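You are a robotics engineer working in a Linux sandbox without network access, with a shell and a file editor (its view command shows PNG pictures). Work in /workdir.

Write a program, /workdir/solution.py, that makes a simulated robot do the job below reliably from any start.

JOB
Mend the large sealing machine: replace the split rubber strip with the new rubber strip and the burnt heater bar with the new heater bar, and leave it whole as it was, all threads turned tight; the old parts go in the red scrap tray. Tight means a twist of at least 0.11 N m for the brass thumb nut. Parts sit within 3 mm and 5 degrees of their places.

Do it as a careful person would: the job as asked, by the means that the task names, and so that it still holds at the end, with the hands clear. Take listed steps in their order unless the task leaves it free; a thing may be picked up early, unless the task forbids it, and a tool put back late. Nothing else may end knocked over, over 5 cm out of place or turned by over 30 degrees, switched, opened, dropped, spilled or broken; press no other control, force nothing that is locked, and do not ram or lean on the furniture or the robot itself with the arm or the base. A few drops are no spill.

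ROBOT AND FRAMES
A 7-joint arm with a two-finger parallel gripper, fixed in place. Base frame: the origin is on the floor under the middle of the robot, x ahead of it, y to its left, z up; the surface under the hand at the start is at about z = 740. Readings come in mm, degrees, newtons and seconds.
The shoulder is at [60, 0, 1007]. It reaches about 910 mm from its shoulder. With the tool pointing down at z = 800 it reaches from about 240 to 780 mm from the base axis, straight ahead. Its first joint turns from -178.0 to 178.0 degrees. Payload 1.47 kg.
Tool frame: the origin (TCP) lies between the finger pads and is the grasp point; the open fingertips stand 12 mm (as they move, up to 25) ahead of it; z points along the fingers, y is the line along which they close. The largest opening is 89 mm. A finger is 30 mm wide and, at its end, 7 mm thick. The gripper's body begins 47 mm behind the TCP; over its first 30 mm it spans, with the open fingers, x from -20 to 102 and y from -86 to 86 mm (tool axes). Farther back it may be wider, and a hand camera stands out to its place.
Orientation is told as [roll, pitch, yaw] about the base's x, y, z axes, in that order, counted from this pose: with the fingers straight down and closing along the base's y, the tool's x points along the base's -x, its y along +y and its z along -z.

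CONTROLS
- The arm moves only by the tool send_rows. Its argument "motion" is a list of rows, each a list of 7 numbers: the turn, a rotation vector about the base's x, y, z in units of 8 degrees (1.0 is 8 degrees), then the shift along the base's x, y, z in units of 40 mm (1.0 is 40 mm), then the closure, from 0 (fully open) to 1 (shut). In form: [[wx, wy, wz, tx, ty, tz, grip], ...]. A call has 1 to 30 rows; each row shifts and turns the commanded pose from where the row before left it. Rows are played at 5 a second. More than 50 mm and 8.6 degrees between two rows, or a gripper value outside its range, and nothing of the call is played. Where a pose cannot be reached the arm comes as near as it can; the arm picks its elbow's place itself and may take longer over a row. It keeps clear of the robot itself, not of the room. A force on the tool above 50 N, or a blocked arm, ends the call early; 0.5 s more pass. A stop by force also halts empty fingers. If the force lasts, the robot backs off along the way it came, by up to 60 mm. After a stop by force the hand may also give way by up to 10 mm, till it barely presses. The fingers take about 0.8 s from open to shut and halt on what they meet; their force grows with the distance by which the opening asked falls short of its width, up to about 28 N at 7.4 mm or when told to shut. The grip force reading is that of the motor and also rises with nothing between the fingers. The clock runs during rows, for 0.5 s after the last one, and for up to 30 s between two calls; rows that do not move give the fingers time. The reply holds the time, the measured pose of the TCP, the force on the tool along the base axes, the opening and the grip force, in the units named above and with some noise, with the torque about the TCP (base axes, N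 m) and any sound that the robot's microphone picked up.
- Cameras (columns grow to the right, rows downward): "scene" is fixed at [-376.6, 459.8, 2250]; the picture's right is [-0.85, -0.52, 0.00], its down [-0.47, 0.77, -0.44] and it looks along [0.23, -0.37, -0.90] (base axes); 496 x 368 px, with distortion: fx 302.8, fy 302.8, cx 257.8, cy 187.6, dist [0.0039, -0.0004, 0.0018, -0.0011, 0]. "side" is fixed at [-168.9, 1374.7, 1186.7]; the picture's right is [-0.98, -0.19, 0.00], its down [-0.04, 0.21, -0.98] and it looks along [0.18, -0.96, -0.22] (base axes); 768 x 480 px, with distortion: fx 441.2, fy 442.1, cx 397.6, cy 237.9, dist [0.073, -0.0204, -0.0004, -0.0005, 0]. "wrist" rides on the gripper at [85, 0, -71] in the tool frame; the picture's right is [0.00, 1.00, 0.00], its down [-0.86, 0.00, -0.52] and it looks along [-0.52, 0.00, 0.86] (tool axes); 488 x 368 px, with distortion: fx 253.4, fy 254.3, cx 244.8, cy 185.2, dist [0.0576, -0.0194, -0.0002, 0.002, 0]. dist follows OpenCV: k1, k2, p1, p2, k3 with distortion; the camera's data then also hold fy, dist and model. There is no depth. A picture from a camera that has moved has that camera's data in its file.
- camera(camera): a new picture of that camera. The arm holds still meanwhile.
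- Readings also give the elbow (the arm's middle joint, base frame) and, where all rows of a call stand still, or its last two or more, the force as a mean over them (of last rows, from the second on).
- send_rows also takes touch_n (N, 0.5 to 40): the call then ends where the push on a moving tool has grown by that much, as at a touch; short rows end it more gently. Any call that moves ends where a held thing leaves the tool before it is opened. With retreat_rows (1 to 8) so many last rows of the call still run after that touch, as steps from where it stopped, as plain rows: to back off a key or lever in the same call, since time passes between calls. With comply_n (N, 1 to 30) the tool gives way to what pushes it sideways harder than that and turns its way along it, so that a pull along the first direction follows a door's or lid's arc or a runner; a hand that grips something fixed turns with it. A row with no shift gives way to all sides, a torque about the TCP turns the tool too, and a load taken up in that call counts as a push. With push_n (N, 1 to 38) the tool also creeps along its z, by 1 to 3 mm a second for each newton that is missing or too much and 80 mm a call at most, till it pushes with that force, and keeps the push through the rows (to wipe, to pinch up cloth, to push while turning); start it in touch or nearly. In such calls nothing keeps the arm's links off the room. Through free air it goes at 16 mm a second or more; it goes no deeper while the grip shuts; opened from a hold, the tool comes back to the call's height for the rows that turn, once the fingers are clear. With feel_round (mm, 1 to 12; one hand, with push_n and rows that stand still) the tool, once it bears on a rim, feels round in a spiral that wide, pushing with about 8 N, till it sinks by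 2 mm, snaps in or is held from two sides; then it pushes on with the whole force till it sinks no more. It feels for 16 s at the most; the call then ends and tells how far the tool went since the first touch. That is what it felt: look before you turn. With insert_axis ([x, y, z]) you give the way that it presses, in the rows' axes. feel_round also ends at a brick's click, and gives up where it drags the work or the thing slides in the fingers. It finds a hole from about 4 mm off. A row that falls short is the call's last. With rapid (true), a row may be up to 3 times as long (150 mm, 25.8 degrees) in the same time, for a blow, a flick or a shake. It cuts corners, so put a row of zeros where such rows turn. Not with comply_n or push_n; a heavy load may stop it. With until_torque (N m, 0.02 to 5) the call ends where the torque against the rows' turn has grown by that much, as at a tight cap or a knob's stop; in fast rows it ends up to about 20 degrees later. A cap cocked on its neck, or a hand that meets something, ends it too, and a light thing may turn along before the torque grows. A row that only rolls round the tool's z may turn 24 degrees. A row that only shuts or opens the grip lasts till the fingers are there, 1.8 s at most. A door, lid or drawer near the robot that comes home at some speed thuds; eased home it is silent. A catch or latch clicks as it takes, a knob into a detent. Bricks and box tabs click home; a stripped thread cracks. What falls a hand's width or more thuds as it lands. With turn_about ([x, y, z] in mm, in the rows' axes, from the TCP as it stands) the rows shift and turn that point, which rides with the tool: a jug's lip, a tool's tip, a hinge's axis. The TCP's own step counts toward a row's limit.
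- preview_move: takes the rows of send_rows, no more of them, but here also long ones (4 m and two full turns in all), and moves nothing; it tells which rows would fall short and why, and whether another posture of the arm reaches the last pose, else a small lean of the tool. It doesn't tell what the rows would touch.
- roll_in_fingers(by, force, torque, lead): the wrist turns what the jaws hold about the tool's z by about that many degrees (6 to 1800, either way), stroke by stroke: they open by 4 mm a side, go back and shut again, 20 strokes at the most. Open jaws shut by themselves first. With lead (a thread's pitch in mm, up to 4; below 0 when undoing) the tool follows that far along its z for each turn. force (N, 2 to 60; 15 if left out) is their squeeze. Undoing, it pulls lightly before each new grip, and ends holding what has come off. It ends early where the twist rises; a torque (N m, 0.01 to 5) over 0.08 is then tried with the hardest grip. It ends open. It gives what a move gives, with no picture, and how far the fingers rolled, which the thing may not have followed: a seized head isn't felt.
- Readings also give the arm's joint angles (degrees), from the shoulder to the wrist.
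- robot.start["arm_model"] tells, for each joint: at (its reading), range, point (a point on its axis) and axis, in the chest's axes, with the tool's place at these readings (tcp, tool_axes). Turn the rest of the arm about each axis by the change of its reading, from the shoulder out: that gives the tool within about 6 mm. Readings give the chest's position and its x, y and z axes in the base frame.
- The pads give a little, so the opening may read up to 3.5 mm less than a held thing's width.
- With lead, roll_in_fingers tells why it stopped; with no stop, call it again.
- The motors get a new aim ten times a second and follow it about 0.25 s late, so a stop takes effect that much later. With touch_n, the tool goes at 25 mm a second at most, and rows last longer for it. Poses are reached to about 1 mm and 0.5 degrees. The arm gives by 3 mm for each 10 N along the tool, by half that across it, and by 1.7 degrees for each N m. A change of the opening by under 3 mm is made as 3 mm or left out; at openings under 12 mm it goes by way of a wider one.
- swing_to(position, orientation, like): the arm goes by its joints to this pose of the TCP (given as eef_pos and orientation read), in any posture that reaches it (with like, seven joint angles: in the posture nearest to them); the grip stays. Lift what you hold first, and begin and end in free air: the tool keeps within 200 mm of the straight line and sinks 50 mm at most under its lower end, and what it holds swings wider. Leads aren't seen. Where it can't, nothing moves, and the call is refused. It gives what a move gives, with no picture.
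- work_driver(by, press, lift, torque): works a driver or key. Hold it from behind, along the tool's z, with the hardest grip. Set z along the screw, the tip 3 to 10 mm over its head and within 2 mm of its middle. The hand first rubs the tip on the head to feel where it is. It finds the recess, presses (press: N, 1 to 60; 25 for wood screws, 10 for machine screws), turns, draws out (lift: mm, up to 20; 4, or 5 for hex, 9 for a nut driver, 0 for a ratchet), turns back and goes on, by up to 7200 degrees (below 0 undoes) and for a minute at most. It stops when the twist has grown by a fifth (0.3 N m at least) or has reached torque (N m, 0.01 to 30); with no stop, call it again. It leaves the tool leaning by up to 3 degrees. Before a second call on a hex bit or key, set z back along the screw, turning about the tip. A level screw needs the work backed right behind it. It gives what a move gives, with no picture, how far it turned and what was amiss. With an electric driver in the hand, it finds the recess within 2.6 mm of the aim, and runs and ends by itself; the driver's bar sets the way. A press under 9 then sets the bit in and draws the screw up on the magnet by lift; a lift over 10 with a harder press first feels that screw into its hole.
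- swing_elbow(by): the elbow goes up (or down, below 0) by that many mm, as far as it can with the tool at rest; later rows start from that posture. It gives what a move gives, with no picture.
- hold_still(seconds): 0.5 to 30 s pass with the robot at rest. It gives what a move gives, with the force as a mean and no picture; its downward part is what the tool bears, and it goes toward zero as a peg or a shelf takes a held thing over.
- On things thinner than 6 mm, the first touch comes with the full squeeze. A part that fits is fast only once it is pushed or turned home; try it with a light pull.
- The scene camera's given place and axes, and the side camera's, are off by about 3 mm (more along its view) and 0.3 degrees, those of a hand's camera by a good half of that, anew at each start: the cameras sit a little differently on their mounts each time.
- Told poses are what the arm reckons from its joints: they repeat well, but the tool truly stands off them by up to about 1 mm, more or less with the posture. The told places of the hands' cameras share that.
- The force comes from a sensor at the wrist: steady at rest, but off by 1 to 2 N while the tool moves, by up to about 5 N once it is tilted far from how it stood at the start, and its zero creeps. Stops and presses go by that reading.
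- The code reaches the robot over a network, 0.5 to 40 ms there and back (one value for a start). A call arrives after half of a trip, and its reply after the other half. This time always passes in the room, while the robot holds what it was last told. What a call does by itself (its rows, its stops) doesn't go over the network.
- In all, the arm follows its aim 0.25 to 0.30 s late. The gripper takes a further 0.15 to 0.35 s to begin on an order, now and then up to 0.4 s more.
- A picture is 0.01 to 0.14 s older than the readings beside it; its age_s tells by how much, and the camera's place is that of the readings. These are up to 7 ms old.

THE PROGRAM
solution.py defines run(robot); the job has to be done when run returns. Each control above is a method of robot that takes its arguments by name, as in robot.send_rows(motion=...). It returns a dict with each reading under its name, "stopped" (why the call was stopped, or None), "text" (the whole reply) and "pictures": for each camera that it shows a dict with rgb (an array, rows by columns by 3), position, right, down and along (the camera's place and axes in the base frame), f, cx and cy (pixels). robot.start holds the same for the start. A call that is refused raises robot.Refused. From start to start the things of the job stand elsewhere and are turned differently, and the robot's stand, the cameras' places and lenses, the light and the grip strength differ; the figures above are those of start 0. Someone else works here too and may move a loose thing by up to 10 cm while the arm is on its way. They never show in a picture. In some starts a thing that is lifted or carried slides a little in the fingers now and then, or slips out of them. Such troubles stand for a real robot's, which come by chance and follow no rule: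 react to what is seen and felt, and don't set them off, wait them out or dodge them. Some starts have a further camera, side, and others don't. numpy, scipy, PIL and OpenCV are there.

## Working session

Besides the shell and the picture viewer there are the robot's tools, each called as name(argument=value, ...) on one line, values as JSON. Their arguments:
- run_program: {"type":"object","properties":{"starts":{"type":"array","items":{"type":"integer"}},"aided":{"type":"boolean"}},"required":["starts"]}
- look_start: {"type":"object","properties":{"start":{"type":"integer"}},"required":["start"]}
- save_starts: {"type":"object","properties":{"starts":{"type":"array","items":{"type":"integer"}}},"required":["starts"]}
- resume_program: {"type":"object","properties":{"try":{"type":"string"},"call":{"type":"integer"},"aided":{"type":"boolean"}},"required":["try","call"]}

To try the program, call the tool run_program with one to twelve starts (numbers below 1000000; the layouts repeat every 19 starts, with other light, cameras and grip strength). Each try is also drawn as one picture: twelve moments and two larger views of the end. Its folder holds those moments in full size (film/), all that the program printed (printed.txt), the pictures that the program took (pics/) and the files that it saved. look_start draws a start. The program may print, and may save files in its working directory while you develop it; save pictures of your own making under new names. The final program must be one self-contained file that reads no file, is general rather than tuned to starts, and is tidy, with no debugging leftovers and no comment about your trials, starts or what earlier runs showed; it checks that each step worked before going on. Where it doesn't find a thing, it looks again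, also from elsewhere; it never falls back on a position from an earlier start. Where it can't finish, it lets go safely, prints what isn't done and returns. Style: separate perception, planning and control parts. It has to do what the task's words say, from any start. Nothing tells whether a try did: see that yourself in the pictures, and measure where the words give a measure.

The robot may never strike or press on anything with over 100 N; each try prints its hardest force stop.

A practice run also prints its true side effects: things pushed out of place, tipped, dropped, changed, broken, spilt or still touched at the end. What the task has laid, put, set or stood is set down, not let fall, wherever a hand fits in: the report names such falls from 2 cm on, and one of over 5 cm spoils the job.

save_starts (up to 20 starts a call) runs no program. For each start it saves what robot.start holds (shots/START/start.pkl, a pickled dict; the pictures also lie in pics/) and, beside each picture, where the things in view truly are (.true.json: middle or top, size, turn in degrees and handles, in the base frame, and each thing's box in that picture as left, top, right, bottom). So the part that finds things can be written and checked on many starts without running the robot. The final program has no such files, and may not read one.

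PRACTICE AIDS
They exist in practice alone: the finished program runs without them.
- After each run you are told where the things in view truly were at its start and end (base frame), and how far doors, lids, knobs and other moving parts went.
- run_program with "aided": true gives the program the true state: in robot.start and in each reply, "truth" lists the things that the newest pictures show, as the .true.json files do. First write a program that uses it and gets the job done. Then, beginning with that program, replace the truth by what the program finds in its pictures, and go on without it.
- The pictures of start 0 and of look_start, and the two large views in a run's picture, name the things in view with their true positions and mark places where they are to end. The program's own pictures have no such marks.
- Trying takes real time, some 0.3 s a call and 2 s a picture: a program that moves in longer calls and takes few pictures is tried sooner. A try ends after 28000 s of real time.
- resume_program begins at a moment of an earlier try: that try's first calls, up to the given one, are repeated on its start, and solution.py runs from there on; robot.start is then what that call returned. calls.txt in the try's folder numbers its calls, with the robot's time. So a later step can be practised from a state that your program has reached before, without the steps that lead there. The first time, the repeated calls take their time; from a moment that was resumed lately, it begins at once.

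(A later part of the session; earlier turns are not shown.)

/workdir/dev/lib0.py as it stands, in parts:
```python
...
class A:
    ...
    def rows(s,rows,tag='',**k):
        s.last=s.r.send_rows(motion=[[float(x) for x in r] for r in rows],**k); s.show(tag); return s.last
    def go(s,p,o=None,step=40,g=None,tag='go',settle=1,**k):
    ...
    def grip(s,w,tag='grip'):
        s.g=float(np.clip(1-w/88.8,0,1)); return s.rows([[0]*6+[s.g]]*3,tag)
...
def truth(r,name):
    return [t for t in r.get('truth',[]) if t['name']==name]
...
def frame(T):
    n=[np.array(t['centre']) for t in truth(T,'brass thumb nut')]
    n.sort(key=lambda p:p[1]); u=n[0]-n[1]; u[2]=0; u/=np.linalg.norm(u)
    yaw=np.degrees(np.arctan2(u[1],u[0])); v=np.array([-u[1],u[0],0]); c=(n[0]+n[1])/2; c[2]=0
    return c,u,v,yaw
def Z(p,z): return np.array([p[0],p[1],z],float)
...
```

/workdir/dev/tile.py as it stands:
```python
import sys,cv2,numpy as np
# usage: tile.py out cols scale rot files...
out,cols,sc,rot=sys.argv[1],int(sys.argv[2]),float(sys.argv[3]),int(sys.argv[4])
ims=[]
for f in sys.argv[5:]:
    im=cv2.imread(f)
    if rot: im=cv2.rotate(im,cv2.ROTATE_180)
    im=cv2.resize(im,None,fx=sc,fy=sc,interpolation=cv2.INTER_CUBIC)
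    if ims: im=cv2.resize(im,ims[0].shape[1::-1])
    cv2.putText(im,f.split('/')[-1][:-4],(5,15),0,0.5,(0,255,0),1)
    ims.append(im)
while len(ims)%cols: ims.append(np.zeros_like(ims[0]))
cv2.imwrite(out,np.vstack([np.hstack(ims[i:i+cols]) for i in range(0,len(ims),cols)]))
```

```bash
cd /workdir; cut -c1-210 runs/014_start2/log.txt; python dev/tile.py dev/a.png 4 0.9 0 $(ls runs/014_start2/pics/*.png | tail -n +4)
```

```text
swing 4.8 p 439.9 -50.2 949.7 o 0.1 0 100.2 F 0.1 0.1 0 T -0.01 0.01 0 w 88.8 0.2    | 534 214 745 y-84 t90 740 751
up 6.0 p 439.8 -50 949.8 o 0.1 0 100.2 F 0 0.09 0.07 T -0.02 0.02 0 w 88.8 0.1    | 534 214 745 y-84 t90 740 751
grip 7.9 p 439.8 -50 949.7 o 0.1 0 100.2 F 0.02 0.11 0.05 T -0.01 0 0.01 w 20.0 0.0    | 534 214 745 y-84 t90 740 751
lean 10.9 p 491.5 -90.3 812.5 o -59.9 -0.1 100 F 3.6 -0.8 -2 T 0.08 0.07 0.09 w 20.0 0.0    | 534 214 745 y-84 t90 740 751
touch 15.5 p 491.6 -90.1 775.8 o -60.2 -0.1 100 F 3.7 -0.9 -2.1 T 0.1 0.04 0.12 w 20.0 0.1 stopped in row 20: the force on the tool   | 534 214 745 y-84 t90 740 751
tip [512.96078817 -86.31149763 763.3756699 ]
up 16.5 p 490.9 -90.2 816.3 o -60.2 -0.1 100.1 F 3.6 -0.8 -2.1 T 0.09 0.05 0.1 w 20.0 0.0    | 534 214 745 y-84 t90 740 751
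lean 17.4 p 489.6 -89.5 810.1 o -65.9 -0.2 99.9 F 3.5 -0.9 -2.5 T 0.1 -0.07 0.11 w 20.0 0.0    | 534 214 745 y-84 t90 740 751
touch 21.2 p 490.1 -89.9 782.5 o -65.8 -0.2 99.9 F 3.6 -1 -2.2 T 0.1 -0.03 0.13 w 20.0 0.1 stopped in row 16: the force on the tool   | 534 214 745 y-84 t90 740 751
tip [512.5573005  -85.94426044 772.25198659]
up 22.2 p 489.4 -89.6 822.5 o -65.9 -0.2 99.9 F 3.9 -1.4 -2.4 T 0.11 -0.05 0.18 w 20.0 0.0    | 534 214 745 y-84 t90 740 751
go 24.9 p 512.8 -86.7 880.2 o -0.1 -0.1 99.8 F 0.1 0 0.2 T 0 0.02 -0.01 w 20.0 0.0    | 534 214 745 y-84 t90 740 751
swing 28.3 p 499.7 219.8 900.5 o 0.2 -0.2 -83.8 F -0.1 -0.2 0 T 0.03 -0.01 -0.01 w 20.0 0.1    | 534 214 745 y-84 t90 740 751
up 29.4 p 499.9 219.4 900.3 o 0.2 -0.2 -83.9 F 0.02 -0.12 -0.06 T -0.01 0 -0.01 w 20.0 0.1    | 534 214 745 y-84 t90 740 751
up 31.2 p 533.7 215.1 799.4 o -0.2 0.3 -84 F 0.25 0.09 -0.19 T 0 0 0 w 30.0 0.0    | 534 214 745 y-84 t90 740 751
low 32.1 p 534.5 213.1 768.3 o -0.1 0.3 -84 F -0.1 0 0.1 T 0.01 -0.01 0 w 30.0 0.1    | 534 214 745 y-84 t90 740 751
grip 33.7 p 534.4 213.1 768.2 o -0.2 0.3 -84 F -0.05 -0.07 0.09 T 0.03 -0.02 0 w 13.5 28.2    | 534 214 746 y-84 t90 740 751
lift 34.8 p 535 213.5 829.1 o -0.1 0.3 -84 F -0.2 -0.1 -0.3 T 0.01 -0.03 0 w 13.5 28.0    | 535 214 806 y-84 t90 801 812
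go 38.0 p 522.4 62.9 829.7 o -0.2 0 -171.8 F 0.1 0 -0.3 T 0.01 0.01 0 w 13.5 28.0    | 523 63 807 y-172 t90 801 813
go 41.1 p 511 -85.7 829.8 o 0 -0.1 99.9 F 0.1 -0.2 -0.3 T 0.02 0.02 0.01 w 13.5 28.0    | 511 -86 807 y100 t90 801 813
lean 43.6 p 493.5 -88.9 790.1 o -61.8 0 99.9 F 3.6 -1 -2.7 T 0.12 0 0.13 w 13.5 27.6    | 514 -86 779 y100 t28 770 789
touch 46.5 p 493.7 -88.8 781 o -61.8 0 100 F 3.5 -0.8 -1.8 T 0.06 0 0.1 w 13.5 28.0 stopped in row 12: the force on the tool   | 514 -86 770 y100 t28 761 779
tip [515.39786181 -84.97408154 769.18623088]
grip 47.8 p 493.6 -88.8 781 o -61.7 0 100 F 3.49 -0.95 -2.2 T 0.11 0.03 0.12 w 18.4 0.6    | 512 -86 770 y100 t12 762 778
still 49.0 p 493.7 -88.8 781 o -61.7 0 100 F 3.45 -0.93 -2.28 T 0.1 0.02 0.13 w 18.4 0.3    | 512 -86 770 y100 t12 762 778
back 50.1 p 487.5 -89.3 780.8 o -61.8 0 100 F 3.9 -0.8 -2.3 T 0.09 0.03 0.1 w 18.4 0.1    | 508 -87 769 y99 t0 762 776
still 51.2 p 487.6 -89.2 780.7 o -61.7 0 100 F 3.69 -0.92 -2.33 T 0.09 0.01 0.1 w 18.4 0.1    | 508 -87 769 y99 t0 762 776
back 52.4 p 481.2 -90.6 780.8 o -61.8 0 100 F 3.6 -0.8 -2.2 T 0.1 0.02 0.09 w 18.4 0.1    | 508 -87 769 y99 t0 762 776
still 53.5 p 481.4 -90.5 780.8 o -61.8 0 100 F 3.63 -0.84 -2.33 T 0.1 -0.01 0.09 w 18.4 0.1    | 508 -87 769 y99 t0 762 776
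back 54.7 p 475.5 -91.4 780.5 o -61.8 0 100 F 3.6 -0.8 -2.3 T 0.1 0 0.1 w 18.4 0.0    | 508 -87 769 y99 t0 762 776
still 55.8 p 475.6 -91.2 780.5 o -61.7 0 100 F 3.64 -0.87 -2.4 T 0.11 -0.01 0.1 w 18.4 0.1    | 508 -87 769 y99 t0 762 776
go 57.0 p 475.7 -91.4 830.7 o -61.7 0 100 F 3.5 -0.8 -2.7 T 0.11 -0.05 0.09 w 18.4 0.1    | 508 -87 769 y99 t0 762 776
go 59.4 p 511.5 -85.6 830.1 o -0.2 -0.1 99.9 F 0.1 0.1 0 T -0.01 0.01 -0.01 w 18.4 0.1    | 508 -87 769 y99 t0 762 776
still 60.5 p 511.4 -85.6 830 o -0.3 -0.1 99.9 F 0.03 -0.01 -0.11 T -0.01 0.03 0 w 18.4 0.0    | 508 -87 769 y99 t0 762 776
```

View /workdir/dev/a.png

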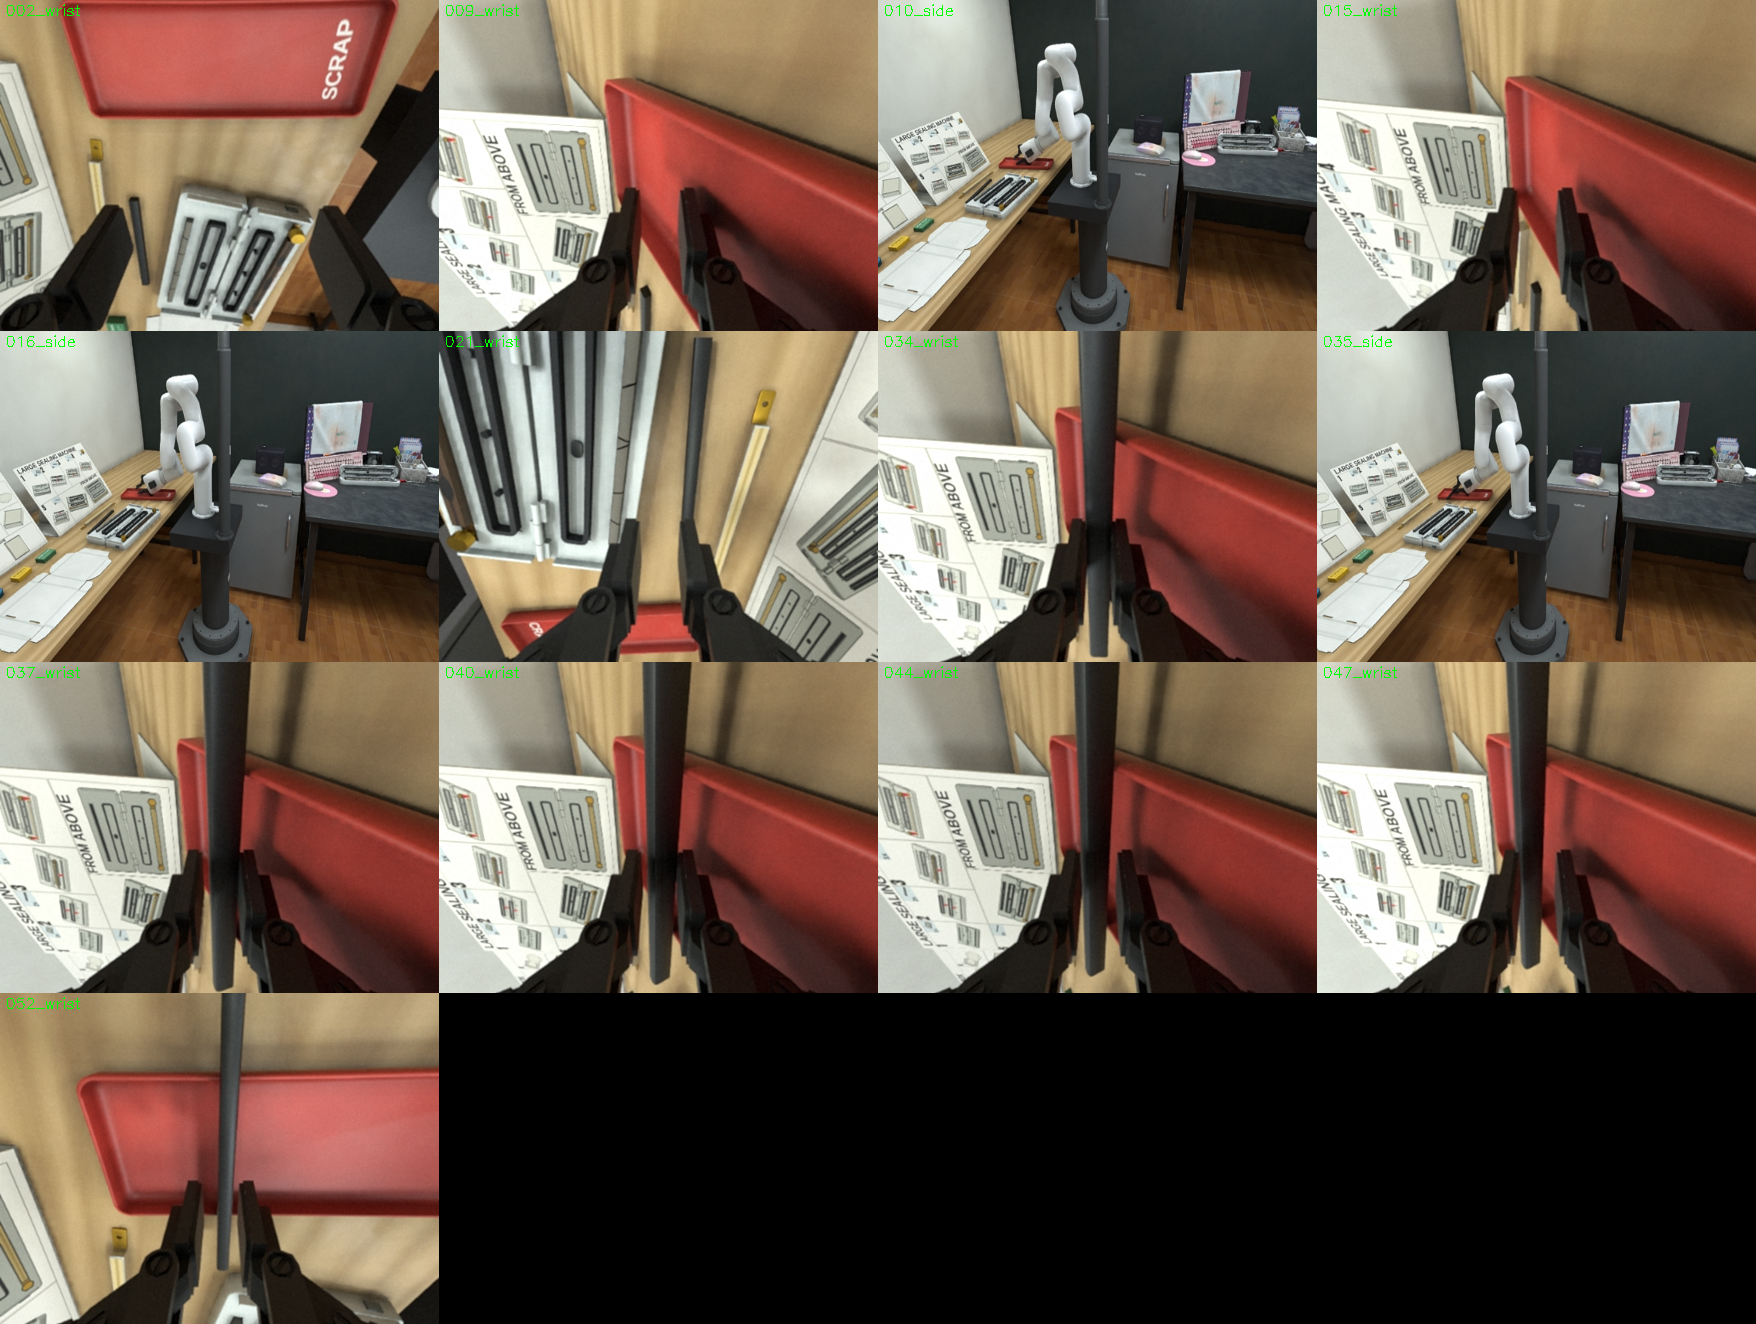

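```bash
cd /workdir; cat runs/006_start6/solution.py; cut -c1-200 runs/006_start6/log.txt | head -40; tail -3 runs/014_start2/calls.txt
```

```text
import sys; sys.path.insert(0,'/workdir/dev')
import numpy as np, os
from lib0 import *
def run(robot):
    a=A(robot)
    T=robot.start
    c,u,v,yaw=frame(T)
    a.swing([420,250,950],-90)
    s=c+v*160-u*88
    a.go(Z(s,830),[0,0,yaw],g=1-26/88.8,settle=3); a.go(Z(s,800)); a.touch(-14,n=2,step=1.5)
    a.go(a.p+[0,0,1]); a.grip(0); a.pic('s1')
    a.watch=['split rubber strip','large sealer lid']
    for i in range(6):
        a.rows([[0,0,0,0,0,2/40,1]],'pull')
    for i in range(6):
        a.rows([[0,0,0,0,0,-2/40,1]],'back')
    a.pic('s2')
    for i in range(8):
        a.rows([[*(v*2/8),0,0,0,1]],'pitch',turn_about=[float(x) for x in u*15+[0,0,-25]])
    a.pic('s3')
    for i in range(5):
        a.rows([[0,0,0,0,0,2/40,1]],'pull')
    a.pic('s3')
swing 4.6 p 419.6 249.5 949.8 o -0.1 0 -90 F 0.2 0 0.1 T 0 0.03 0.01 w 88.7 0.0   
go 7.0 p 565.7 322.8 829.7 o 0 -0.1 -97.8 F 0.59 0.09 0.07 T 0.02 0.01 0.01 w 26.0 0.1   
go 8.0 p 565.7 322.9 799.9 o 0 -0.2 -97.8 F 0.3 0.1 0.2 T -0.01 0.04 0 w 26.0 0.1   
touch 10.5 p 566.3 323 789.1 o 0 -0.1 -97.8 F 0.3 -0.2 0.9 T 0.03 0.06 -0.01 w 26.0 0.0 stopped in row 10: the force on the tool  
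go 11.5 p 566 322.9 790 o 0 -0.1 -97.8 F 0 -0.1 0.2 T 0.01 0.01 0 w 26.0 0.1   
grip 13.3 p 565.8 323 789.9 o 0 -0.1 -97.8 F -0.25 -0.13 0.23 T 0.04 0.07 -0.04 w 11.2 27.9   
pull 14.1 p 565.7 323 790 o 0 -0.1 -97.8 F 1.1 0.9 -3.9 T 0.05 0.02 -0.02 w 11.2 28.1    | 554 235 767 y-98 t0 760 774 | lid 180.0
pull 14.9 p 565.7 322.9 791.4 o 0.3 -0.1 -97.9 F 0.9 0.6 -6.6 T 0.07 -0.18 -0.08 w 11.2 28.3    | 554 235 768 y-98 t1 761 776 | lid 179.0
pull 15.7 p 565.7 322.9 793.2 o 0.3 -0.1 -97.9 F -0.2 -0.1 -6.7 T 0.08 -0.23 -0.09 w 11.2 27.7    | 554 235 770 y-98 t2 763 777 | lid 177.8
pull 16.5 p 565.7 323 795.3 o 0.4 -0.1 -97.9 F -0.2 0.1 -7 T 0 -0.17 -0.08 w 11.2 27.7    | 554 235 772 y-98 t4 765 780 | lid 176.4
pull 17.3 p 565.9 322.8 797.1 o 0.4 -0.1 -97.9 F -0.1 0 -7.1 T 0.04 -0.17 -0.07 w 11.2 28.2    | 554 235 774 y-98 t5 766 781 | lid 175.1
pull 18.1 p 565.9 323.1 798.8 o 0.4 -0.1 -97.9 F -0.6 0.3 -7.2 T -0.05 -0.23 -0.08 w 11.2 27.4    | 554 235 776 y-98 t6 768 783 | lid 173.9
back 18.9 p 565.9 323.1 799 o 0.4 -0.1 -98 F -1.9 -0.6 -4 T -0.03 -0.19 -0.09 w 11.2 28.0    | 554 235 776 y-98 t6 768 783 | lid 173.8
back 19.7 p 565.9 322.8 798.3 o 0 -0.1 -98 F -1.2 -0.6 0 T -0.03 0.13 -0.02 w 11.2 27.7    | 554 235 775 y-98 t6 767 783 | lid 174.3
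back 20.4 p 566 323 796.4 o 0 -0.1 -98 F -0.3 -0.2 0.5 T -0.03 0.17 -0.03 w 11.2 28.1    | 554 235 773 y-98 t4 766 780 | lid 175.8
back 21.2 p 566.2 323 794.5 o -0.1 -0.1 -98 F 0.2 0 0.7 T -0.01 0.17 -0.02 w 11.2 28.0    | 554 235 771 y-98 t3 764 778 | lid 177.1
back 22.0 p 566 322.9 791.8 o -0.1 -0.1 -98 F 0.4 -0.3 0.9 T 0.06 0.21 -0.01 w 11.2 28.4    | 554 235 769 y-98 t1 761 776 | lid 178.9
back 22.8 p 565.8 322.9 790.1 o -0.1 -0.1 -98 F 0.6 0.4 1.6 T -0.01 0.18 -0.02 w 10.8 27.7    | 554 235 767 y-98 t0 760 774 | lid 180.0
pitch 23.7 p 565.6 322.5 790.2 o 0.3 0.9 -98 F 1.1 1.9 0.5 T -0.55 0.07 -0.01 w 10.8 28.0    | 554 235 767 y-98 t0 760 774 | lid 180.0
pitch 24.4 p 565.5 321.8 790.3 o 0.3 3.1 -98 F 2.3 2.4 -1.2 T -0.5 0.09 0.01 w 10.8 27.9    | 554 235 767 y-98 t0 760 774 | lid 180.0
pitch 25.2 p 565.6 321.1 790.2 o -0.1 4.9 -98 F 1.2 2.4 -1.6 T -0.51 0.05 0 w 10.8 28.2    | 554 235 767 y-98 t0 760 774 | lid 180.0
pitch 26.0 p 565.9 319.7 793.8 o 0.2 7.3 -98 F -0.6 1 3.1 T -0.48 0.09 -0.05 w 11.2 28.1  {'heard': 'pop'}  | 554 235 769 y-98 t1 760 778 | lid 180.0
pitch 26.8 p 565.5 318.9 795.3 o 0.1 9 -98 F 0.2 0.4 3.8 T -0.55 0.09 0.03 w 10.8 27.7    | 554 235 770 y-98 t2 760 780 | lid 180.0
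pitch 27.6 p 565.3 318.3 794.5 o 0.3 11.1 -98 F 0.4 0.5 3.4 T -0.53 0.13 0.01 w 10.8 27.7    | 554 235 770 y-98 t2 760 780 | lid 180.0
pitch 28.4 p 565.5 317 795.8 o 0.2 13.1 -98 F 0 0.9 3.6 T -0.55 0.06 -0.01 w 10.8 28.0    | 554 234 771 y-98 t2 760 781 | lid 180.0
pitch 29.2 p 565.1 316.2 796 o 0.4 15.1 -98 F 0 0.5 3.8 T -0.53 0.06 0.03 w 10.8 27.0    | 554 234 771 y-98 t2 760 782 | lid 180.0
pull 30.0 p 564.7 316.2 797.2 o 0.3 15.4 -98.1 F 0.2 -0.1 2.3 T -0.36 0.02 0.06 w 10.8 27.6    | 553 234 772 y-98 t3 760 783 | lid 180.0
pull 30.8 p 564.7 316 798.1 o 0.3 15.7 -98.1 F 0.4 -0.2 1.3 T -0.15 0.02 0.07 w 10.8 27.6    | 553 234 772 y-98 t3 760 784 | lid 180.0
pull 31.6 p 564.8 315.7 799.8 o 0.3 16.1 -98.1 F 0.4 -0.2 -0.1 T 0.01 -0.02 0.08 w 10.8 27.7    | 553 234 773 y-98 t3 761 786 | lid 180.0
pull 32.4 p 564.6 316 801.8 o 0.3 16 -98.1 F 0.2 0 0.2 T -0.01 0.01 0.03 w 10.8 28.3    | 553 234 776 y-98 t3 763 788 | lid 180.0
pull 33.2 p 564.7 315.9 804 o 0.3 16 -98.1 F 0.2 0.2 0.7 T -0.05 0.03 0.02 w 10.8 28.5    | 553 234 778 y-98 t3 765 790 | lid 180.0
42 59.4 s send_rows
43 59.4 s camera
44 60.5 s hold_still
```

```bash
cd /workdir; cat > solution.py <<'E'
import sys; sys.path.insert(0,'/workdir/dev')
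import numpy as np, os, time
from lib0 import *
def run(robot):
    K=int(os.getcwd().split('start')[-1])
    a=A(robot)
    c,u,v,yaw=frame(robot.start)
    a.swing([520,250,1000],-90); robot.camera(camera='wrist'); a.still()
    c,u,v,yaw=frame(a.last) if len(truth(a.last,'brass thumb nut'))==2 else (c,u,v,yaw)
    N=truth(a.last,'new rubber strip')[0]
    T=truth(robot.start,'red scrap tray') or truth(a.last,'red scrap tray')
    T=T[0]
    g=np.array(truth(a.last,'split rubber strip')[0]['centre']); g=c+v*160
    s=g
    a.go(Z(s,830),[0,0,yaw],g=1-24/88.8,settle=3); robot.camera(camera='wrist'); a.go(Z(s,800)); a.touch(-14,n=2,step=1.5)
    a.watch=['split rubber strip','large sealer lid']
    a.grip(0)
    for i in range(10):
        r=a.rows([[*(v*2/8),0,0,0,1]],'pitch',turn_about=[float(x) for x in u*15+[0,0,-25]])
        if 'heard' in r: break
    a.grip(24); a.go(Z(s,793),[0,0,yaw]); a.touch(-6,n=2,step=1.5); a.go(a.p+[0,0,1]); a.grip(0)
    a.rows([[0,0,0,0,0,3/40,1]]*10,'lift')
    tc=np.array(T['centre']); ty=T['yaw']-90
    lv=np.array([np.cos(np.radians(T['yaw'])),np.sin(np.radians(T['yaw'])),0])
    a.go(Z(tc+lv*20,825),[0,0,ty]); a.go(Z(tc+lv*20,780)); a.touch(-20,n=2); a.grip(24); a.go(a.p+[0,0,70])
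    a.watch=['new rubber strip','large sealer lid']
    n=np.array(N['centre']); ny=(N['yaw']+180)%180-180
    a.go(Z(n,830),[0,0,ny]); robot.camera(camera='wrist'); a.go(Z(n,772.5)); a.grip(0); a.go(Z(n,815)); a.go(Z(g,815),[0,0,yaw]); robot.camera(camera='wrist')
    a.go(Z(g,803),[0,0,yaw]); a.go(Z(g,803),[0,0,yaw]); robot.camera(camera='wrist')
    a.touch(-16,n=2,step=1)
    for i in range(14):
        r=a.rows([[0,0,0,0,0,-1/40,1]]*1+[[0]*6+[1]],'press')
        if r['wrist_force'][2]>25: break
    robot.camera(camera='wrist')
    a.grip(24); a.go(Z(g,815)); a.grip(0); robot.camera(camera='wrist'); a.still()
E
```

```text
(no output)
```

run_program(starts=[4,6,12,13], aided=true)

```text
start 4: the program ran to its end; ended at 62 s after 52 calls; force stops 0; side effects: none; picture: runs/015_start4/film.png
truly, at the start (base frame, mm): large vacuum sealer middle [433.0, 287.0, 758.0], turned -93.0 degrees; new heater bar middle [650.0, 238.0, 746.0], turned -84.0 degrees; brass thumb nut middle [410.0, 410.0, 773.0], turned -93.0 degrees; brass thumb nut middle [399.0, 166.0, 773.0], turned -93.0 degrees; foam ring middle [447.0, 286.0, 768.0], turned -93.0 degrees; foam ring middle [523.0, 283.0, 768.0], turned -93.0 degrees; new rubber strip middle [696.0, 205.0, 747.0], turned -88.0 degrees; split rubber strip middle [564.0, 281.0, 767.0], turned -93.0 degrees; burnt heater bar middle [405.0, 288.0, 767.0], turned -93.0 degrees; scrap top [536.0, -91.0, 744.0], turned -80.0 degrees; large sealer lid middle [536.0, 282.0, 752.0], turned to 180.0 degrees (shut 0.0, open 180.0); red scrap tray middle [536.0, -91.0, 751.0], turned -80.0 degrees; white card box lid flap middle [513.0, 469.0, 741.0], turned to 0.0 degrees (shut 90.0, open 0.0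)
truly, at the end (base frame, mm): large vacuum sealer middle [433.0, 287.0, 758.0], turned -93.0 degrees; new heater bar middle [650.0, 238.0, 746.0], turned -84.0 degrees; brass thumb nut middle [410.0, 410.0, 773.0], turned -93.0 degrees; brass thumb nut middle [399.0, 166.0, 773.0], turned -93.0 degrees; foam ring middle [447.0, 286.0, 768.0], turned -93.0 degrees; foam ring middle [523.0, 283.0, 768.0], turned -93.0 degrees; new rubber strip middle [565.0, 281.0, 767.0], turned -93.0 degrees; split rubber strip middle [539.0, -110.0, 751.0], turned -170.0 degrees; burnt heater bar middle [405.0, 288.0, 767.0], turned -93.0 degrees; scrap top [536.0, -91.0, 744.0], turned -80.0 degrees; large sealer lid middle [536.0, 282.0, 752.0], turned to 180.0 degrees (shut 0.0, open 180.0); white card box lid flap middle [513.0, 469.0, 741.0], turned to 0.0 degrees (shut 90.0, open 0.0); white card box left lid wing middle [604.0, 548.0, 741.0], turned to 0.0 degrees (shut 90.0, open 0.0); white card box lid middle [513.0, 550.0, 741.0], turned to 0.0 degrees (shut 90.0, open 0.0); green carton middle [683.0, 540.0, 748.0], turned -85.0 degrees; white card box right lid wing middle [422.0, 548.0, 741.0], turned to 0.0 degrees (shut 90.0, open 0.0)
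truly, parts that move: large sealer lid turns from 0 (shut) to 180 (open) degrees: 180 at the start, 180 to 180 on the way, 180 at the end; white card box lid flap turns from 90 (shut) to 0 (open) degrees: 0 at the start, 0 to 0 on the way, 0 at the end; white card box lid turns from 90 (shut) to 0 (open) degrees: 0 at the start, 0 to 0 on the way, 0 at the end; white card box left lid wing turns from 90 (shut) to 0 (open) degrees: 0 at the start, 0 to 0 on the way, 0 at the end; white card box right lid wing turns from 90 (shut) to 0 (open) degrees: 0 at the start, 0 to 0 on the way, 0 at the end

start 6: the program ran to its end; ended at 66 s after 51 calls; force stops 0; side effects: none; picture: runs/015_start6/film.png
truly, at the start (base frame, mm): large vacuum sealer middle [423.0, 254.0, 758.0], turned -98.0 degrees; new heater bar middle [606.0, 170.0, 746.0], turned -89.0 degrees; brass thumb nut middle [412.0, 379.0, 773.0], turned -98.0 degrees; brass thumb nut middle [378.0, 137.0, 773.0], turned -98.0 degrees; foam ring middle [437.0, 252.0, 768.0], turned -98.0 degrees; foam ring middle [512.0, 241.0, 768.0], turned -98.0 degrees; new rubber strip middle [666.0, 177.0, 747.0], turned -94.0 degrees; split rubber strip middle [554.0, 235.0, 767.0], turned -98.0 degrees; burnt heater bar middle [395.0, 258.0, 767.0], turned -98.0 degrees; scrap top [514.0, -85.0, 744.0], turned -100.0 degrees; red scrap tray middle [514.0, -85.0, 751.0], turned -100.0 degrees; large sealer lid middle [525.0, 239.0, 752.0], turned to 180.0 degrees (shut 0.0, open 180.0)
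truly, at the end (base frame, mm): large vacuum sealer middle [423.0, 254.0, 758.0], turned -98.0 degrees; new heater bar middle [606.0, 170.0, 746.0], turned -89.0 degrees; brass thumb nut middle [412.0, 379.0, 773.0], turned -98.0 degrees; brass thumb nut middle [378.0, 137.0, 773.0], turned -98.0 degrees; foam ring middle [437.0, 252.0, 768.0], turned -98.0 degrees; foam ring middle [512.0, 241.0, 768.0], turned -98.0 degrees; new rubber strip middle [554.0, 235.0, 767.0], turned -98.0 degrees; split rubber strip middle [511.0, -105.0, 751.0], turned 170.0 degrees; burnt heater bar middle [395.0, 258.0, 767.0], turned -98.0 degrees; large sealer lid middle [525.0, 239.0, 752.0], turned to 180.0 degrees (shut 0.0, open 180.0); white card box lid flap middle [463.0, 469.0, 741.0], turned to 0.0 degrees (shut 90.0, open 0.0); leaflet middle [832.0, 178.0, 873.0], turned -102.0 degrees; white card box left lid wing middle [554.0, 548.0, 741.0], turned to 0.0 degrees (shut 90.0, open 0.0); green carton middle [633.0, 540.0, 748.0], turned -85.0 degrees; red scrap tray middle [514.0, -85.0, 751.0], turned -100.0 degrees; white card box lid middle [463.0, 550.0, 741.0], turned to 0.0 degrees (shut 90.0, open 0.0)
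truly, parts that move: large sealer lid turns from 0 (shut) to 180 (open) degrees: 180 at the start, 180 to 180 on the way, 180 at the end; white card box lid flap turns from 90 (shut) to 0 (open) degrees: 0 at the start, 0 to 0 on the way, 0 at the end; white card box left lid wing turns from 90 (shut) to 0 (open) degrees: 0 at the start, 0 to 0 on the way, 0 at the end; white card box lid turns from 90 (shut) to 0 (open) degrees: 0 at the start, 0 to 0 on the way, 0 at the end

start 12: the program ran to its end; ended at 64 s after 51 calls; force stops 0; side effects: none; picture: runs/015_start12/film.png
truly, at the start (base frame, mm): large vacuum sealer middle [397.0, 288.0, 758.0], turned -94.0 degrees; new heater bar middle [603.0, 245.0, 746.0], turned -95.0 degrees; brass thumb nut middle [377.0, 411.0, 773.0], turned -94.0 degrees; brass thumb nut middle [361.0, 168.0, 773.0], turned -94.0 degrees; foam ring middle [411.0, 287.0, 768.0], turned -94.0 degrees; foam ring middle [487.0, 282.0, 768.0], turned -94.0 degrees; new rubber strip middle [649.0, 279.0, 747.0], turned -87.0 degrees; split rubber strip middle [529.0, 279.0, 767.0], turned -94.0 degrees; burnt heater bar middle [369.0, 290.0, 767.0], turned -94.0 degrees; scrap top [500.0, -32.0, 744.0], turned -91.0 degrees; red scrap tray middle [500.0, -32.0, 751.0], turned -91.0 degrees; large sealer lid middle [500.0, 281.0, 752.0], turned to 180.0 degrees (shut 0.0, open 180.0); leaflet middle [853.0, 178.0, 873.0], turned -82.0 degrees
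truly, at the end (base frame, mm): large vacuum sealer middle [397.0, 288.0, 758.0], turned -94.0 degrees; new heater bar middle [603.0, 245.0, 746.0], turned -95.0 degrees; brass thumb nut middle [377.0, 411.0, 773.0], turned -94.0 degrees; brass thumb nut middle [361.0, 168.0, 773.0], turned -94.0 degrees; foam ring middle [411.0, 287.0, 768.0], turned -94.0 degrees; foam ring middle [487.0, 282.0, 768.0], turned -94.0 degrees; new rubber strip middle [529.0, 279.0, 767.0], turned -94.0 degrees; split rubber strip middle [498.0, -51.0, 751.0], turned 179.0 degrees; burnt heater bar middle [369.0, 290.0, 767.0], turned -94.0 degrees; scrap top [501.0, -33.0, 744.0], turned -91.0 degrees; large sealer lid middle [500.0, 281.0, 752.0], turned to 180.0 degrees (shut 0.0, open 180.0); white card box lid flap middle [463.0, 519.0, 741.0], turned to 0.0 degrees (shut 90.0, open 0.0); red scrap tray middle [501.0, -33.0, 751.0], turned -91.0 degrees; white card box left lid wing middle [554.0, 598.0, 741.0], turned to 0.0 degrees (shut 90.0, open 0.0); green carton middle [633.0, 590.0, 748.0], turned -85.0 degrees; white card box lid middle [463.0, 600.0, 741.0], turned to 0.0 degrees (shut 90.0, open 0.0)
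truly, parts that move: large sealer lid turns from 0 (shut) to 180 (open) degrees: 180 at the start, 180 to 180 on the way, 180 at the end; white card box lid flap turns from 90 (shut) to 0 (open) degrees: 0 at the start, 0 to 0 on the way, 0 at the end; white card box left lid wing turns from 90 (shut) to 0 (open) degrees: 0 at the start, 0 to 0 on the way, 0 at the end; white card box lid turns from 90 (shut) to 0 (open) degrees: 0 at the start, 0 to 0 on the way, 0 at the end

start 13: the program ran to its end; ended at 64 s after 51 calls; force stops 0; side effects: none; picture: runs/015_start13/film.png
truly, at the start (base frame, mm): large vacuum sealer middle [396.0, 252.0, 758.0], turned -88.0 degrees; new heater bar middle [604.0, 238.0, 746.0], turned -90.0 degrees; brass thumb nut middle [364.0, 373.0, 773.0], turned -88.0 degrees; brass thumb nut middle [373.0, 129.0, 773.0], turned -88.0 degrees; foam ring middle [410.0, 253.0, 768.0], turned -88.0 degrees; foam ring middle [486.0, 256.0, 768.0], turned -88.0 degrees; new rubber strip middle [654.0, 297.0, 747.0], turned -91.0 degrees; split rubber strip middle [528.0, 257.0, 767.0], turned -88.0 degrees; burnt heater bar middle [368.0, 251.0, 767.0], turned -88.0 degrees; scrap top [484.0, -22.0, 744.0], turned -98.0 degrees; red scrap tray middle [484.0, -22.0, 751.0], turned -98.0 degrees; large sealer lid middle [500.0, 256.0, 752.0], turned to 180.0 degrees (shut 0.0, open 180.0)
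truly, at the end (base frame, mm): large vacuum sealer middle [396.0, 252.0, 758.0], turned -88.0 degrees; new heater bar middle [604.0, 238.0, 746.0], turned -90.0 degrees; brass thumb nut middle [364.0, 373.0, 773.0], turned -88.0 degrees; brass thumb nut middle [373.0, 130.0, 773.0], turned -88.0 degrees; foam ring middle [410.0, 253.0, 768.0], turned -88.0 degrees; foam ring middle [486.0, 256.0, 768.0], turned -88.0 degrees; new rubber strip middle [528.0, 257.0, 767.0], turned -88.0 degrees; split rubber strip middle [482.0, -41.0, 751.0], turned 172.0 degrees; burnt heater bar middle [368.0, 251.0, 767.0], turned -88.0 degrees; scrap top [484.0, -22.0, 744.0], turned -98.0 degrees; large sealer lid middle [500.0, 256.0, 752.0], turned to 180.0 degrees (shut 0.0, open 180.0); white card box lid flap middle [463.0, 519.0, 741.0], turned to 0.0 degrees (shut 90.0, open 0.0); leaflet middle [811.0, 184.0, 873.0], turned -98.0 degrees; red scrap tray middle [484.0, -22.0, 751.0], turned -98.0 degrees; white card box left lid wing middle [554.0, 598.0, 741.0], turned to 0.0 degrees (shut 90.0, open 0.0); green carton middle [633.0, 590.0, 748.0], turned -85.0 degrees
truly, parts that move: large sealer lid turns from 0 (shut) to 180 (open) degrees: 180 at the start, 180 to 180 on the way, 180 at the end; white card box lid flap turns from 90 (shut) to 0 (open) degrees: 0 at the start, 0 to 0 on the way, 0 at the end; white card box left lid wing turns from 90 (shut) to 0 (open) degrees: 0 at the start, 0 to 0 on the way, 0 at the end; white card box lid turns from 90 (shut) to 0 (open) degrees: 0 at the start, 0 to 0 on the way, 0 at the end
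```

```bash
cd /workdir; for k in 4 12; do echo == $k; grep -E "^(pitch|touch|press|lift|still)" runs/015_start$k/log.txt | sed 's/stopped in row.*tool//' | cut -c1-170; done; for k in 6 13; do echo == $k; grep -E "heard" runs/015_start$k/log.txt | cut -c1-170; done
```

```text
== 4
still 3.5 p 519.6 250 1000.2 o 0.1 0 -89.9 F -0.08 -0.04 0.06 T 0 0 -0.01 w 88.8 0.0   
touch 9.0 p 564.8 280.6 789.4 o -0.1 -0.1 -92.6 F 0.2 0 0 T 0.02 -0.01 0 w 23.5 0.2   
pitch 11.5 p 564.7 280.2 789.4 o -0.1 0.7 -92.7 F 0.4 1.1 0.1 T -0.58 0 -0.04 w 10.9 28.2    | 564 281 767 y-93 t0 760 774 | lid 180.0
pitch 12.4 p 565.3 279.2 793.3 o -0.1 3.2 -92.8 F -2.1 -0.5 5.1 T -0.52 0.04 -0.03 w 10.9 27.6  {'heard': 'pop'}  | 565 280 771 y-93 t2 760 782 | lid 180.0
touch 16.3 p 563.8 280.2 789.6 o 0.2 0.9 -92.3 F -0.3 -0.1 0.6 T 0 -0.03 0.01 w 24.1 0.0     | 564 281 768 y-93 t0 761 775 | lid 180.0
lift 21.5 p 563.4 280.7 820.2 o 0.2 0.9 -92.3 F -0.2 -0.1 -0.4 T 0.01 -0.05 0 w 11.2 26.8    | 564 281 798 y-92 t0 791 805 | lid 180.0
touch 26.8 p 539.3 -110.3 774.7 o -0.3 0 -170 F -0.3 0.6 0.4 T -0.05 -0.13 0.03 w 10.9 27.8     | 539 -110 753 y-170 t1 744 761 | lid 180.0
touch 43.3 p 564.8 281.1 794.2 o -0.2 0 -92.8 F 0.1 -0.1 0.5 T 0.01 0.05 0.01 w 10.9 27.9    | 565 281 769 y-93 t0 762 776 | lid 180.0
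press 44.2 p 564.8 281.3 794.1 o -0.1 -0.4 -92.8 F -0.1 -0.1 1.9 T 0.04 0.14 0 w 10.9 27.8    | 565 281 769 y-93 t1 761 776 | lid 180.0
press 45.1 p 564.6 281.1 793.4 o -0.1 -0.2 -92.8 F -0.4 -0.3 3.2 T 0.07 0.12 0.01 w 10.9 27.7    | 565 281 768 y-93 t0 761 775 | lid 180.0
press 46.1 p 564.2 280.9 793.3 o -0.1 -0.2 -92.8 F 0.2 0.1 3.7 T 0.05 0.14 0 w 10.9 28.1    | 564 281 768 y-93 t0 761 775 | lid 180.0
press 47.0 p 564.7 281.1 793.1 o -0.1 -0.2 -92.8 F -0.8 -0.7 5.2 T 0.06 0.14 0.01 w 10.9 28.0    | 565 281 768 y-93 t0 761 775 | lid 180.0
press 48.0 p 565 281.1 793 o 0 -0.2 -92.8 F -0.3 -0.1 6.3 T 0 0.14 0.02 w 10.9 27.9    | 565 281 768 y-93 t0 761 775 | lid 180.0
press 48.9 p 564.7 280.7 792.1 o 0 -0.2 -92.8 F -2.6 -1.2 7.8 T -0.02 0.12 0.03 w 10.9 27.7  {'heard': 'snap'}  | 565 281 767 y-93 t0 760 774 | lid 180.0
press 49.9 p 564.7 280.7 792.1 o 0 -0.2 -92.8 F -3.7 -2.2 9.5 T 0.05 0.1 0.03 w 10.9 28.0    | 565 281 767 y-93 t0 760 774 | lid 180.0
press 50.8 p 564.7 280.7 792.1 o 0 -0.2 -92.8 F -4.5 -2.7 11.2 T 0.05 0.14 0.03 w 10.9 27.3    | 565 281 767 y-93 t0 760 774 | lid 180.0
press 51.7 p 564.7 280.7 792.1 o 0 -0.2 -92.8 F -5.3 -3.1 12.9 T 0 0.17 0.01 w 10.9 28.0    | 565 281 767 y-93 t0 760 774 | lid 180.0
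press 52.7 p 564.7 280.7 792.1 o 0 -0.2 -92.8 F -6.1 -3.6 14.9 T 0 0.21 0.03 w 10.9 27.8    | 565 281 767 y-93 t0 760 774 | lid 180.0
press 53.6 p 564.7 280.7 792.1 o 0.1 -0.2 -92.8 F -6.9 -4.2 16.4 T 0 0.24 0.02 w 10.9 27.8    | 565 281 767 y-93 t0 760 774 | lid 180.0
press 54.6 p 564.7 280.7 792.1 o 0.1 -0.2 -92.8 F -8 -4.6 18.3 T -0.03 0.23 0.02 w 10.9 27.8    | 565 281 767 y-93 t0 760 774 | lid 180.0
press 55.5 p 564.7 280.7 792.1 o 0.1 -0.2 -92.8 F -8.7 -5.2 19.7 T -0.02 0.27 0.02 w 10.9 27.7    | 565 281 767 y-93 t0 760 774 | lid 180.0
press 56.5 p 564.7 280.7 792.1 o 0.1 -0.2 -92.8 F -9.7 -5.6 21.6 T -0.05 0.28 0.02 w 10.9 27.6    | 565 281 767 y-93 t0 760 774 | lid 180.0
still 62.4 p 564.4 280.5 802.7 o 0.2 -0.3 -92.8 F -0.07 0 0 T 0 -0.02 0.01 w 0.0 22.1    | 565 281 767 y-93 t0 760 774 | lid 180.0
== 12
still 3.8 p 519.9 249.9 1000 o 0.1 -0.1 -90.2 F 0.11 -0.08 0.11 T 0 0 0 w 88.9 0.1   
touch 9.3 p 528.5 279.1 789.9 o -0.2 0.2 -93.4 F 0.3 -0.1 0.3 T 0.02 0.04 0 w 23.9 0.1    
pitch 11.9 p 529 278.3 792 o 0.3 1.8 -93.7 F 1.7 0.3 1.4 T -0.18 -0.04 -0.05 w 11.2 28.2  {'heard': 'pop'}  | 528 279 769 y-94 t1 760 778 | lid 180.0
touch 15.8 p 529.3 279.3 789.8 o 0.1 0.2 -93.7 F 0.1 0 0.2 T 0.01 0.01 0 w 23.9 0.2     | 528 279 768 y-94 t0 761 775 | lid 180.0
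lift 21.2 p 528.4 279.8 821.1 o 0.1 0.2 -93.7 F 0 -0.1 -0.5 T 0.01 0.01 0 w 11.2 27.7    | 528 279 799 y-94 t0 791 806 | lid 180.0
touch 27.1 p 499.2 -51.4 773.9 o -0.2 0.1 178.9 F -0.4 0.2 1 T 0.02 -0.1 0.03 w 10.9 27.6     | 498 -51 751 y179 t0 744 758 | lid 180.0
touch 43.5 p 529 279.2 794 o -0.1 -0.2 -94 F 0.4 -0.1 1.1 T 0.04 0.13 0.02 w 10.9 27.9    | 528 279 769 y-94 t0 761 776 | lid 180.0
press 44.5 p 528.9 279.1 794 o 0 -0.2 -94 F 2.6 0.6 1.8 T 0.06 0.11 0.04 w 10.9 27.8    | 528 279 769 y-94 t0 761 776 | lid 180.0
press 45.5 p 529 279.1 793.6 o -0.1 -0.3 -94 F 0.9 0 3.4 T -0.02 0.2 0.03 w 10.9 28.3    | 528 279 768 y-94 t0 761 775 | lid 180.0
press 46.4 p 529.2 279.4 793.3 o -0.1 -0.2 -94 F -0.1 -0.1 5.4 T -0.04 0.17 0 w 10.9 28.4    | 528 279 768 y-94 t0 761 775 | lid 180.0
press 47.4 p 529 279.4 793.4 o 0 -0.2 -94 F 0.9 0 5.6 T -0.02 0.15 0.02 w 10.9 27.8    | 528 279 768 y-94 t0 761 775 | lid 180.0
press 48.4 p 529.1 279.4 792.8 o 0.2 -0.2 -94 F 0.2 -0.3 6.9 T -0.02 0.06 0.01 w 10.9 27.7    | 528 279 767 y-94 t0 760 774 | lid 180.0
press 49.4 p 529.6 279.1 792.1 o 0.1 -0.2 -94 F 0.7 -0.9 7.8 T -0.04 0.17 0.01 w 10.9 28.0  {'heard': 'snap'}  | 529 279 767 y-94 t0 760 774 | lid 180.0
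press 50.4 p 529.6 279.1 792.1 o 0.1 -0.2 -94 F -0.6 -1.2 8.9 T -0.01 0.13 0 w 10.9 27.9    | 529 279 767 y-94 t0 760 774 | lid 180.0
press 51.3 p 529.6 279.1 792.1 o 0.1 -0.2 -94 F -1.5 -1.6 10.9 T -0.05 0.15 0 w 10.9 28.6    | 529 279 767 y-94 t0 760 774 | lid 180.0
press 52.3 p 529.6 279.2 792.1 o 0.2 -0.2 -94 F -2.3 -1.9 12.7 T -0.09 0.18 0 w 10.9 27.9    | 529 279 767 y-94 t0 760 774 | lid 180.0
press 53.3 p 529.6 279.2 792.1 o 0.2 -0.2 -94 F -3.2 -2.8 14.5 T -0.06 0.18 0 w 10.9 28.3    | 529 279 767 y-94 t0 760 774 | lid 180.0
press 54.3 p 529.6 279.2 792.1 o 0.2 -0.2 -94 F -4 -3.2 16.4 T -0.09 0.22 0 w 10.9 27.7    | 529 279 767 y-94 t0 760 774 | lid 180.0
press 55.2 p 529.6 279.2 792.1 o 0.2 -0.2 -94 F -5 -3.6 18.1 T -0.14 0.22 0 w 10.9 28.1    | 529 279 767 y-94 t0 760 774 | lid 180.0
press 56.2 p 529.6 279.2 792.1 o 0.2 -0.2 -94 F -5.9 -4.4 20 T -0.1 0.23 0 w 10.9 28.6    | 529 279 767 y-94 t0 760 774 | lid 180.0
press 57.2 p 529.6 279.2 792.1 o 0.2 -0.2 -94 F -6.9 -4.9 21.8 T -0.12 0.22 0 w 10.9 28.2    | 529 279 767 y-94 t0 760 774 | lid 180.0
still 63.5 p 527.5 278.7 802 o 0.2 -0.2 -94 F 0.12 0.07 -0.11 T 0.01 0.02 0 w 0.0 22.4    | 529 279 767 y-94 t0 760 774 | lid 180.0
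== 6
pitch 14.7 p 553.5 235 791 o 0.4 1.8 -97.9 F 0.2 -0.5 2.4 T -0.18 0.1 0.01 w 10.8 27.8  {'heard': 'pop'}  | 554 235 769 y-98 t1 760 778 | lid 180.0
press 57.0 p 553.4 234.8 792.2 o 0 0.1 -98 F -6.1 -6.4 14.9 T -0.21 0.18 0.01 w 10.8 28.0  {'heard': 'snap'}  | 554 235 767 y-98 t0 760 774 | lid 180.0
== 13
pitch 13.9 p 528.7 255.7 790.5 o -0.2 1.4 -87.8 F -2.7 0.7 1.2 T -0.24 0.12 -0.01 w 11.2 28.2  {'heard': 'pop'}  | 529 257 769 y-88 t1 760 777 | lid 180.0
press 52.4 p 528.3 256.6 792.7 o -0.1 -0.2 -87.9 F -5.2 -1.4 8.2 T -0.11 0.21 -0.03 w 10.8 28.2  {'heard': 'snap'}  | 528 257 767 y-88 t0 760 774 | lid 180.0
```

```bash
cd /workdir; ls runs/015_start4/pics/*wrist.png runs/007_start6/pics/*wrist.png | sed 's/.*pics.//' | tr '\n' ' '; python dev/tile.py dev/a.png 4 0.9 0 $(ls runs/015_start4/pics/*wrist.png | tail -n +2) $(ls runs/007_start6/pics/*wrist.png | tail -n 9)
```

```text
000_wrist.png 005_wrist.png 007_wrist.png 016_wrist.png 021_wrist.png 030_wrist.png 032_wrist.png 040_wrist.png 045_wrist.png 053_wrist.png 055_wrist.png 057_wrist.png 059_wrist.png 063_wrist.png 073_wrist.png 075_wrist.png 000_wrist.png 002_wrist.png 006_wrist.png 029_wrist.png 035_wrist.png 038_wrist.png 057_wrist.png 062_wrist.png 
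```

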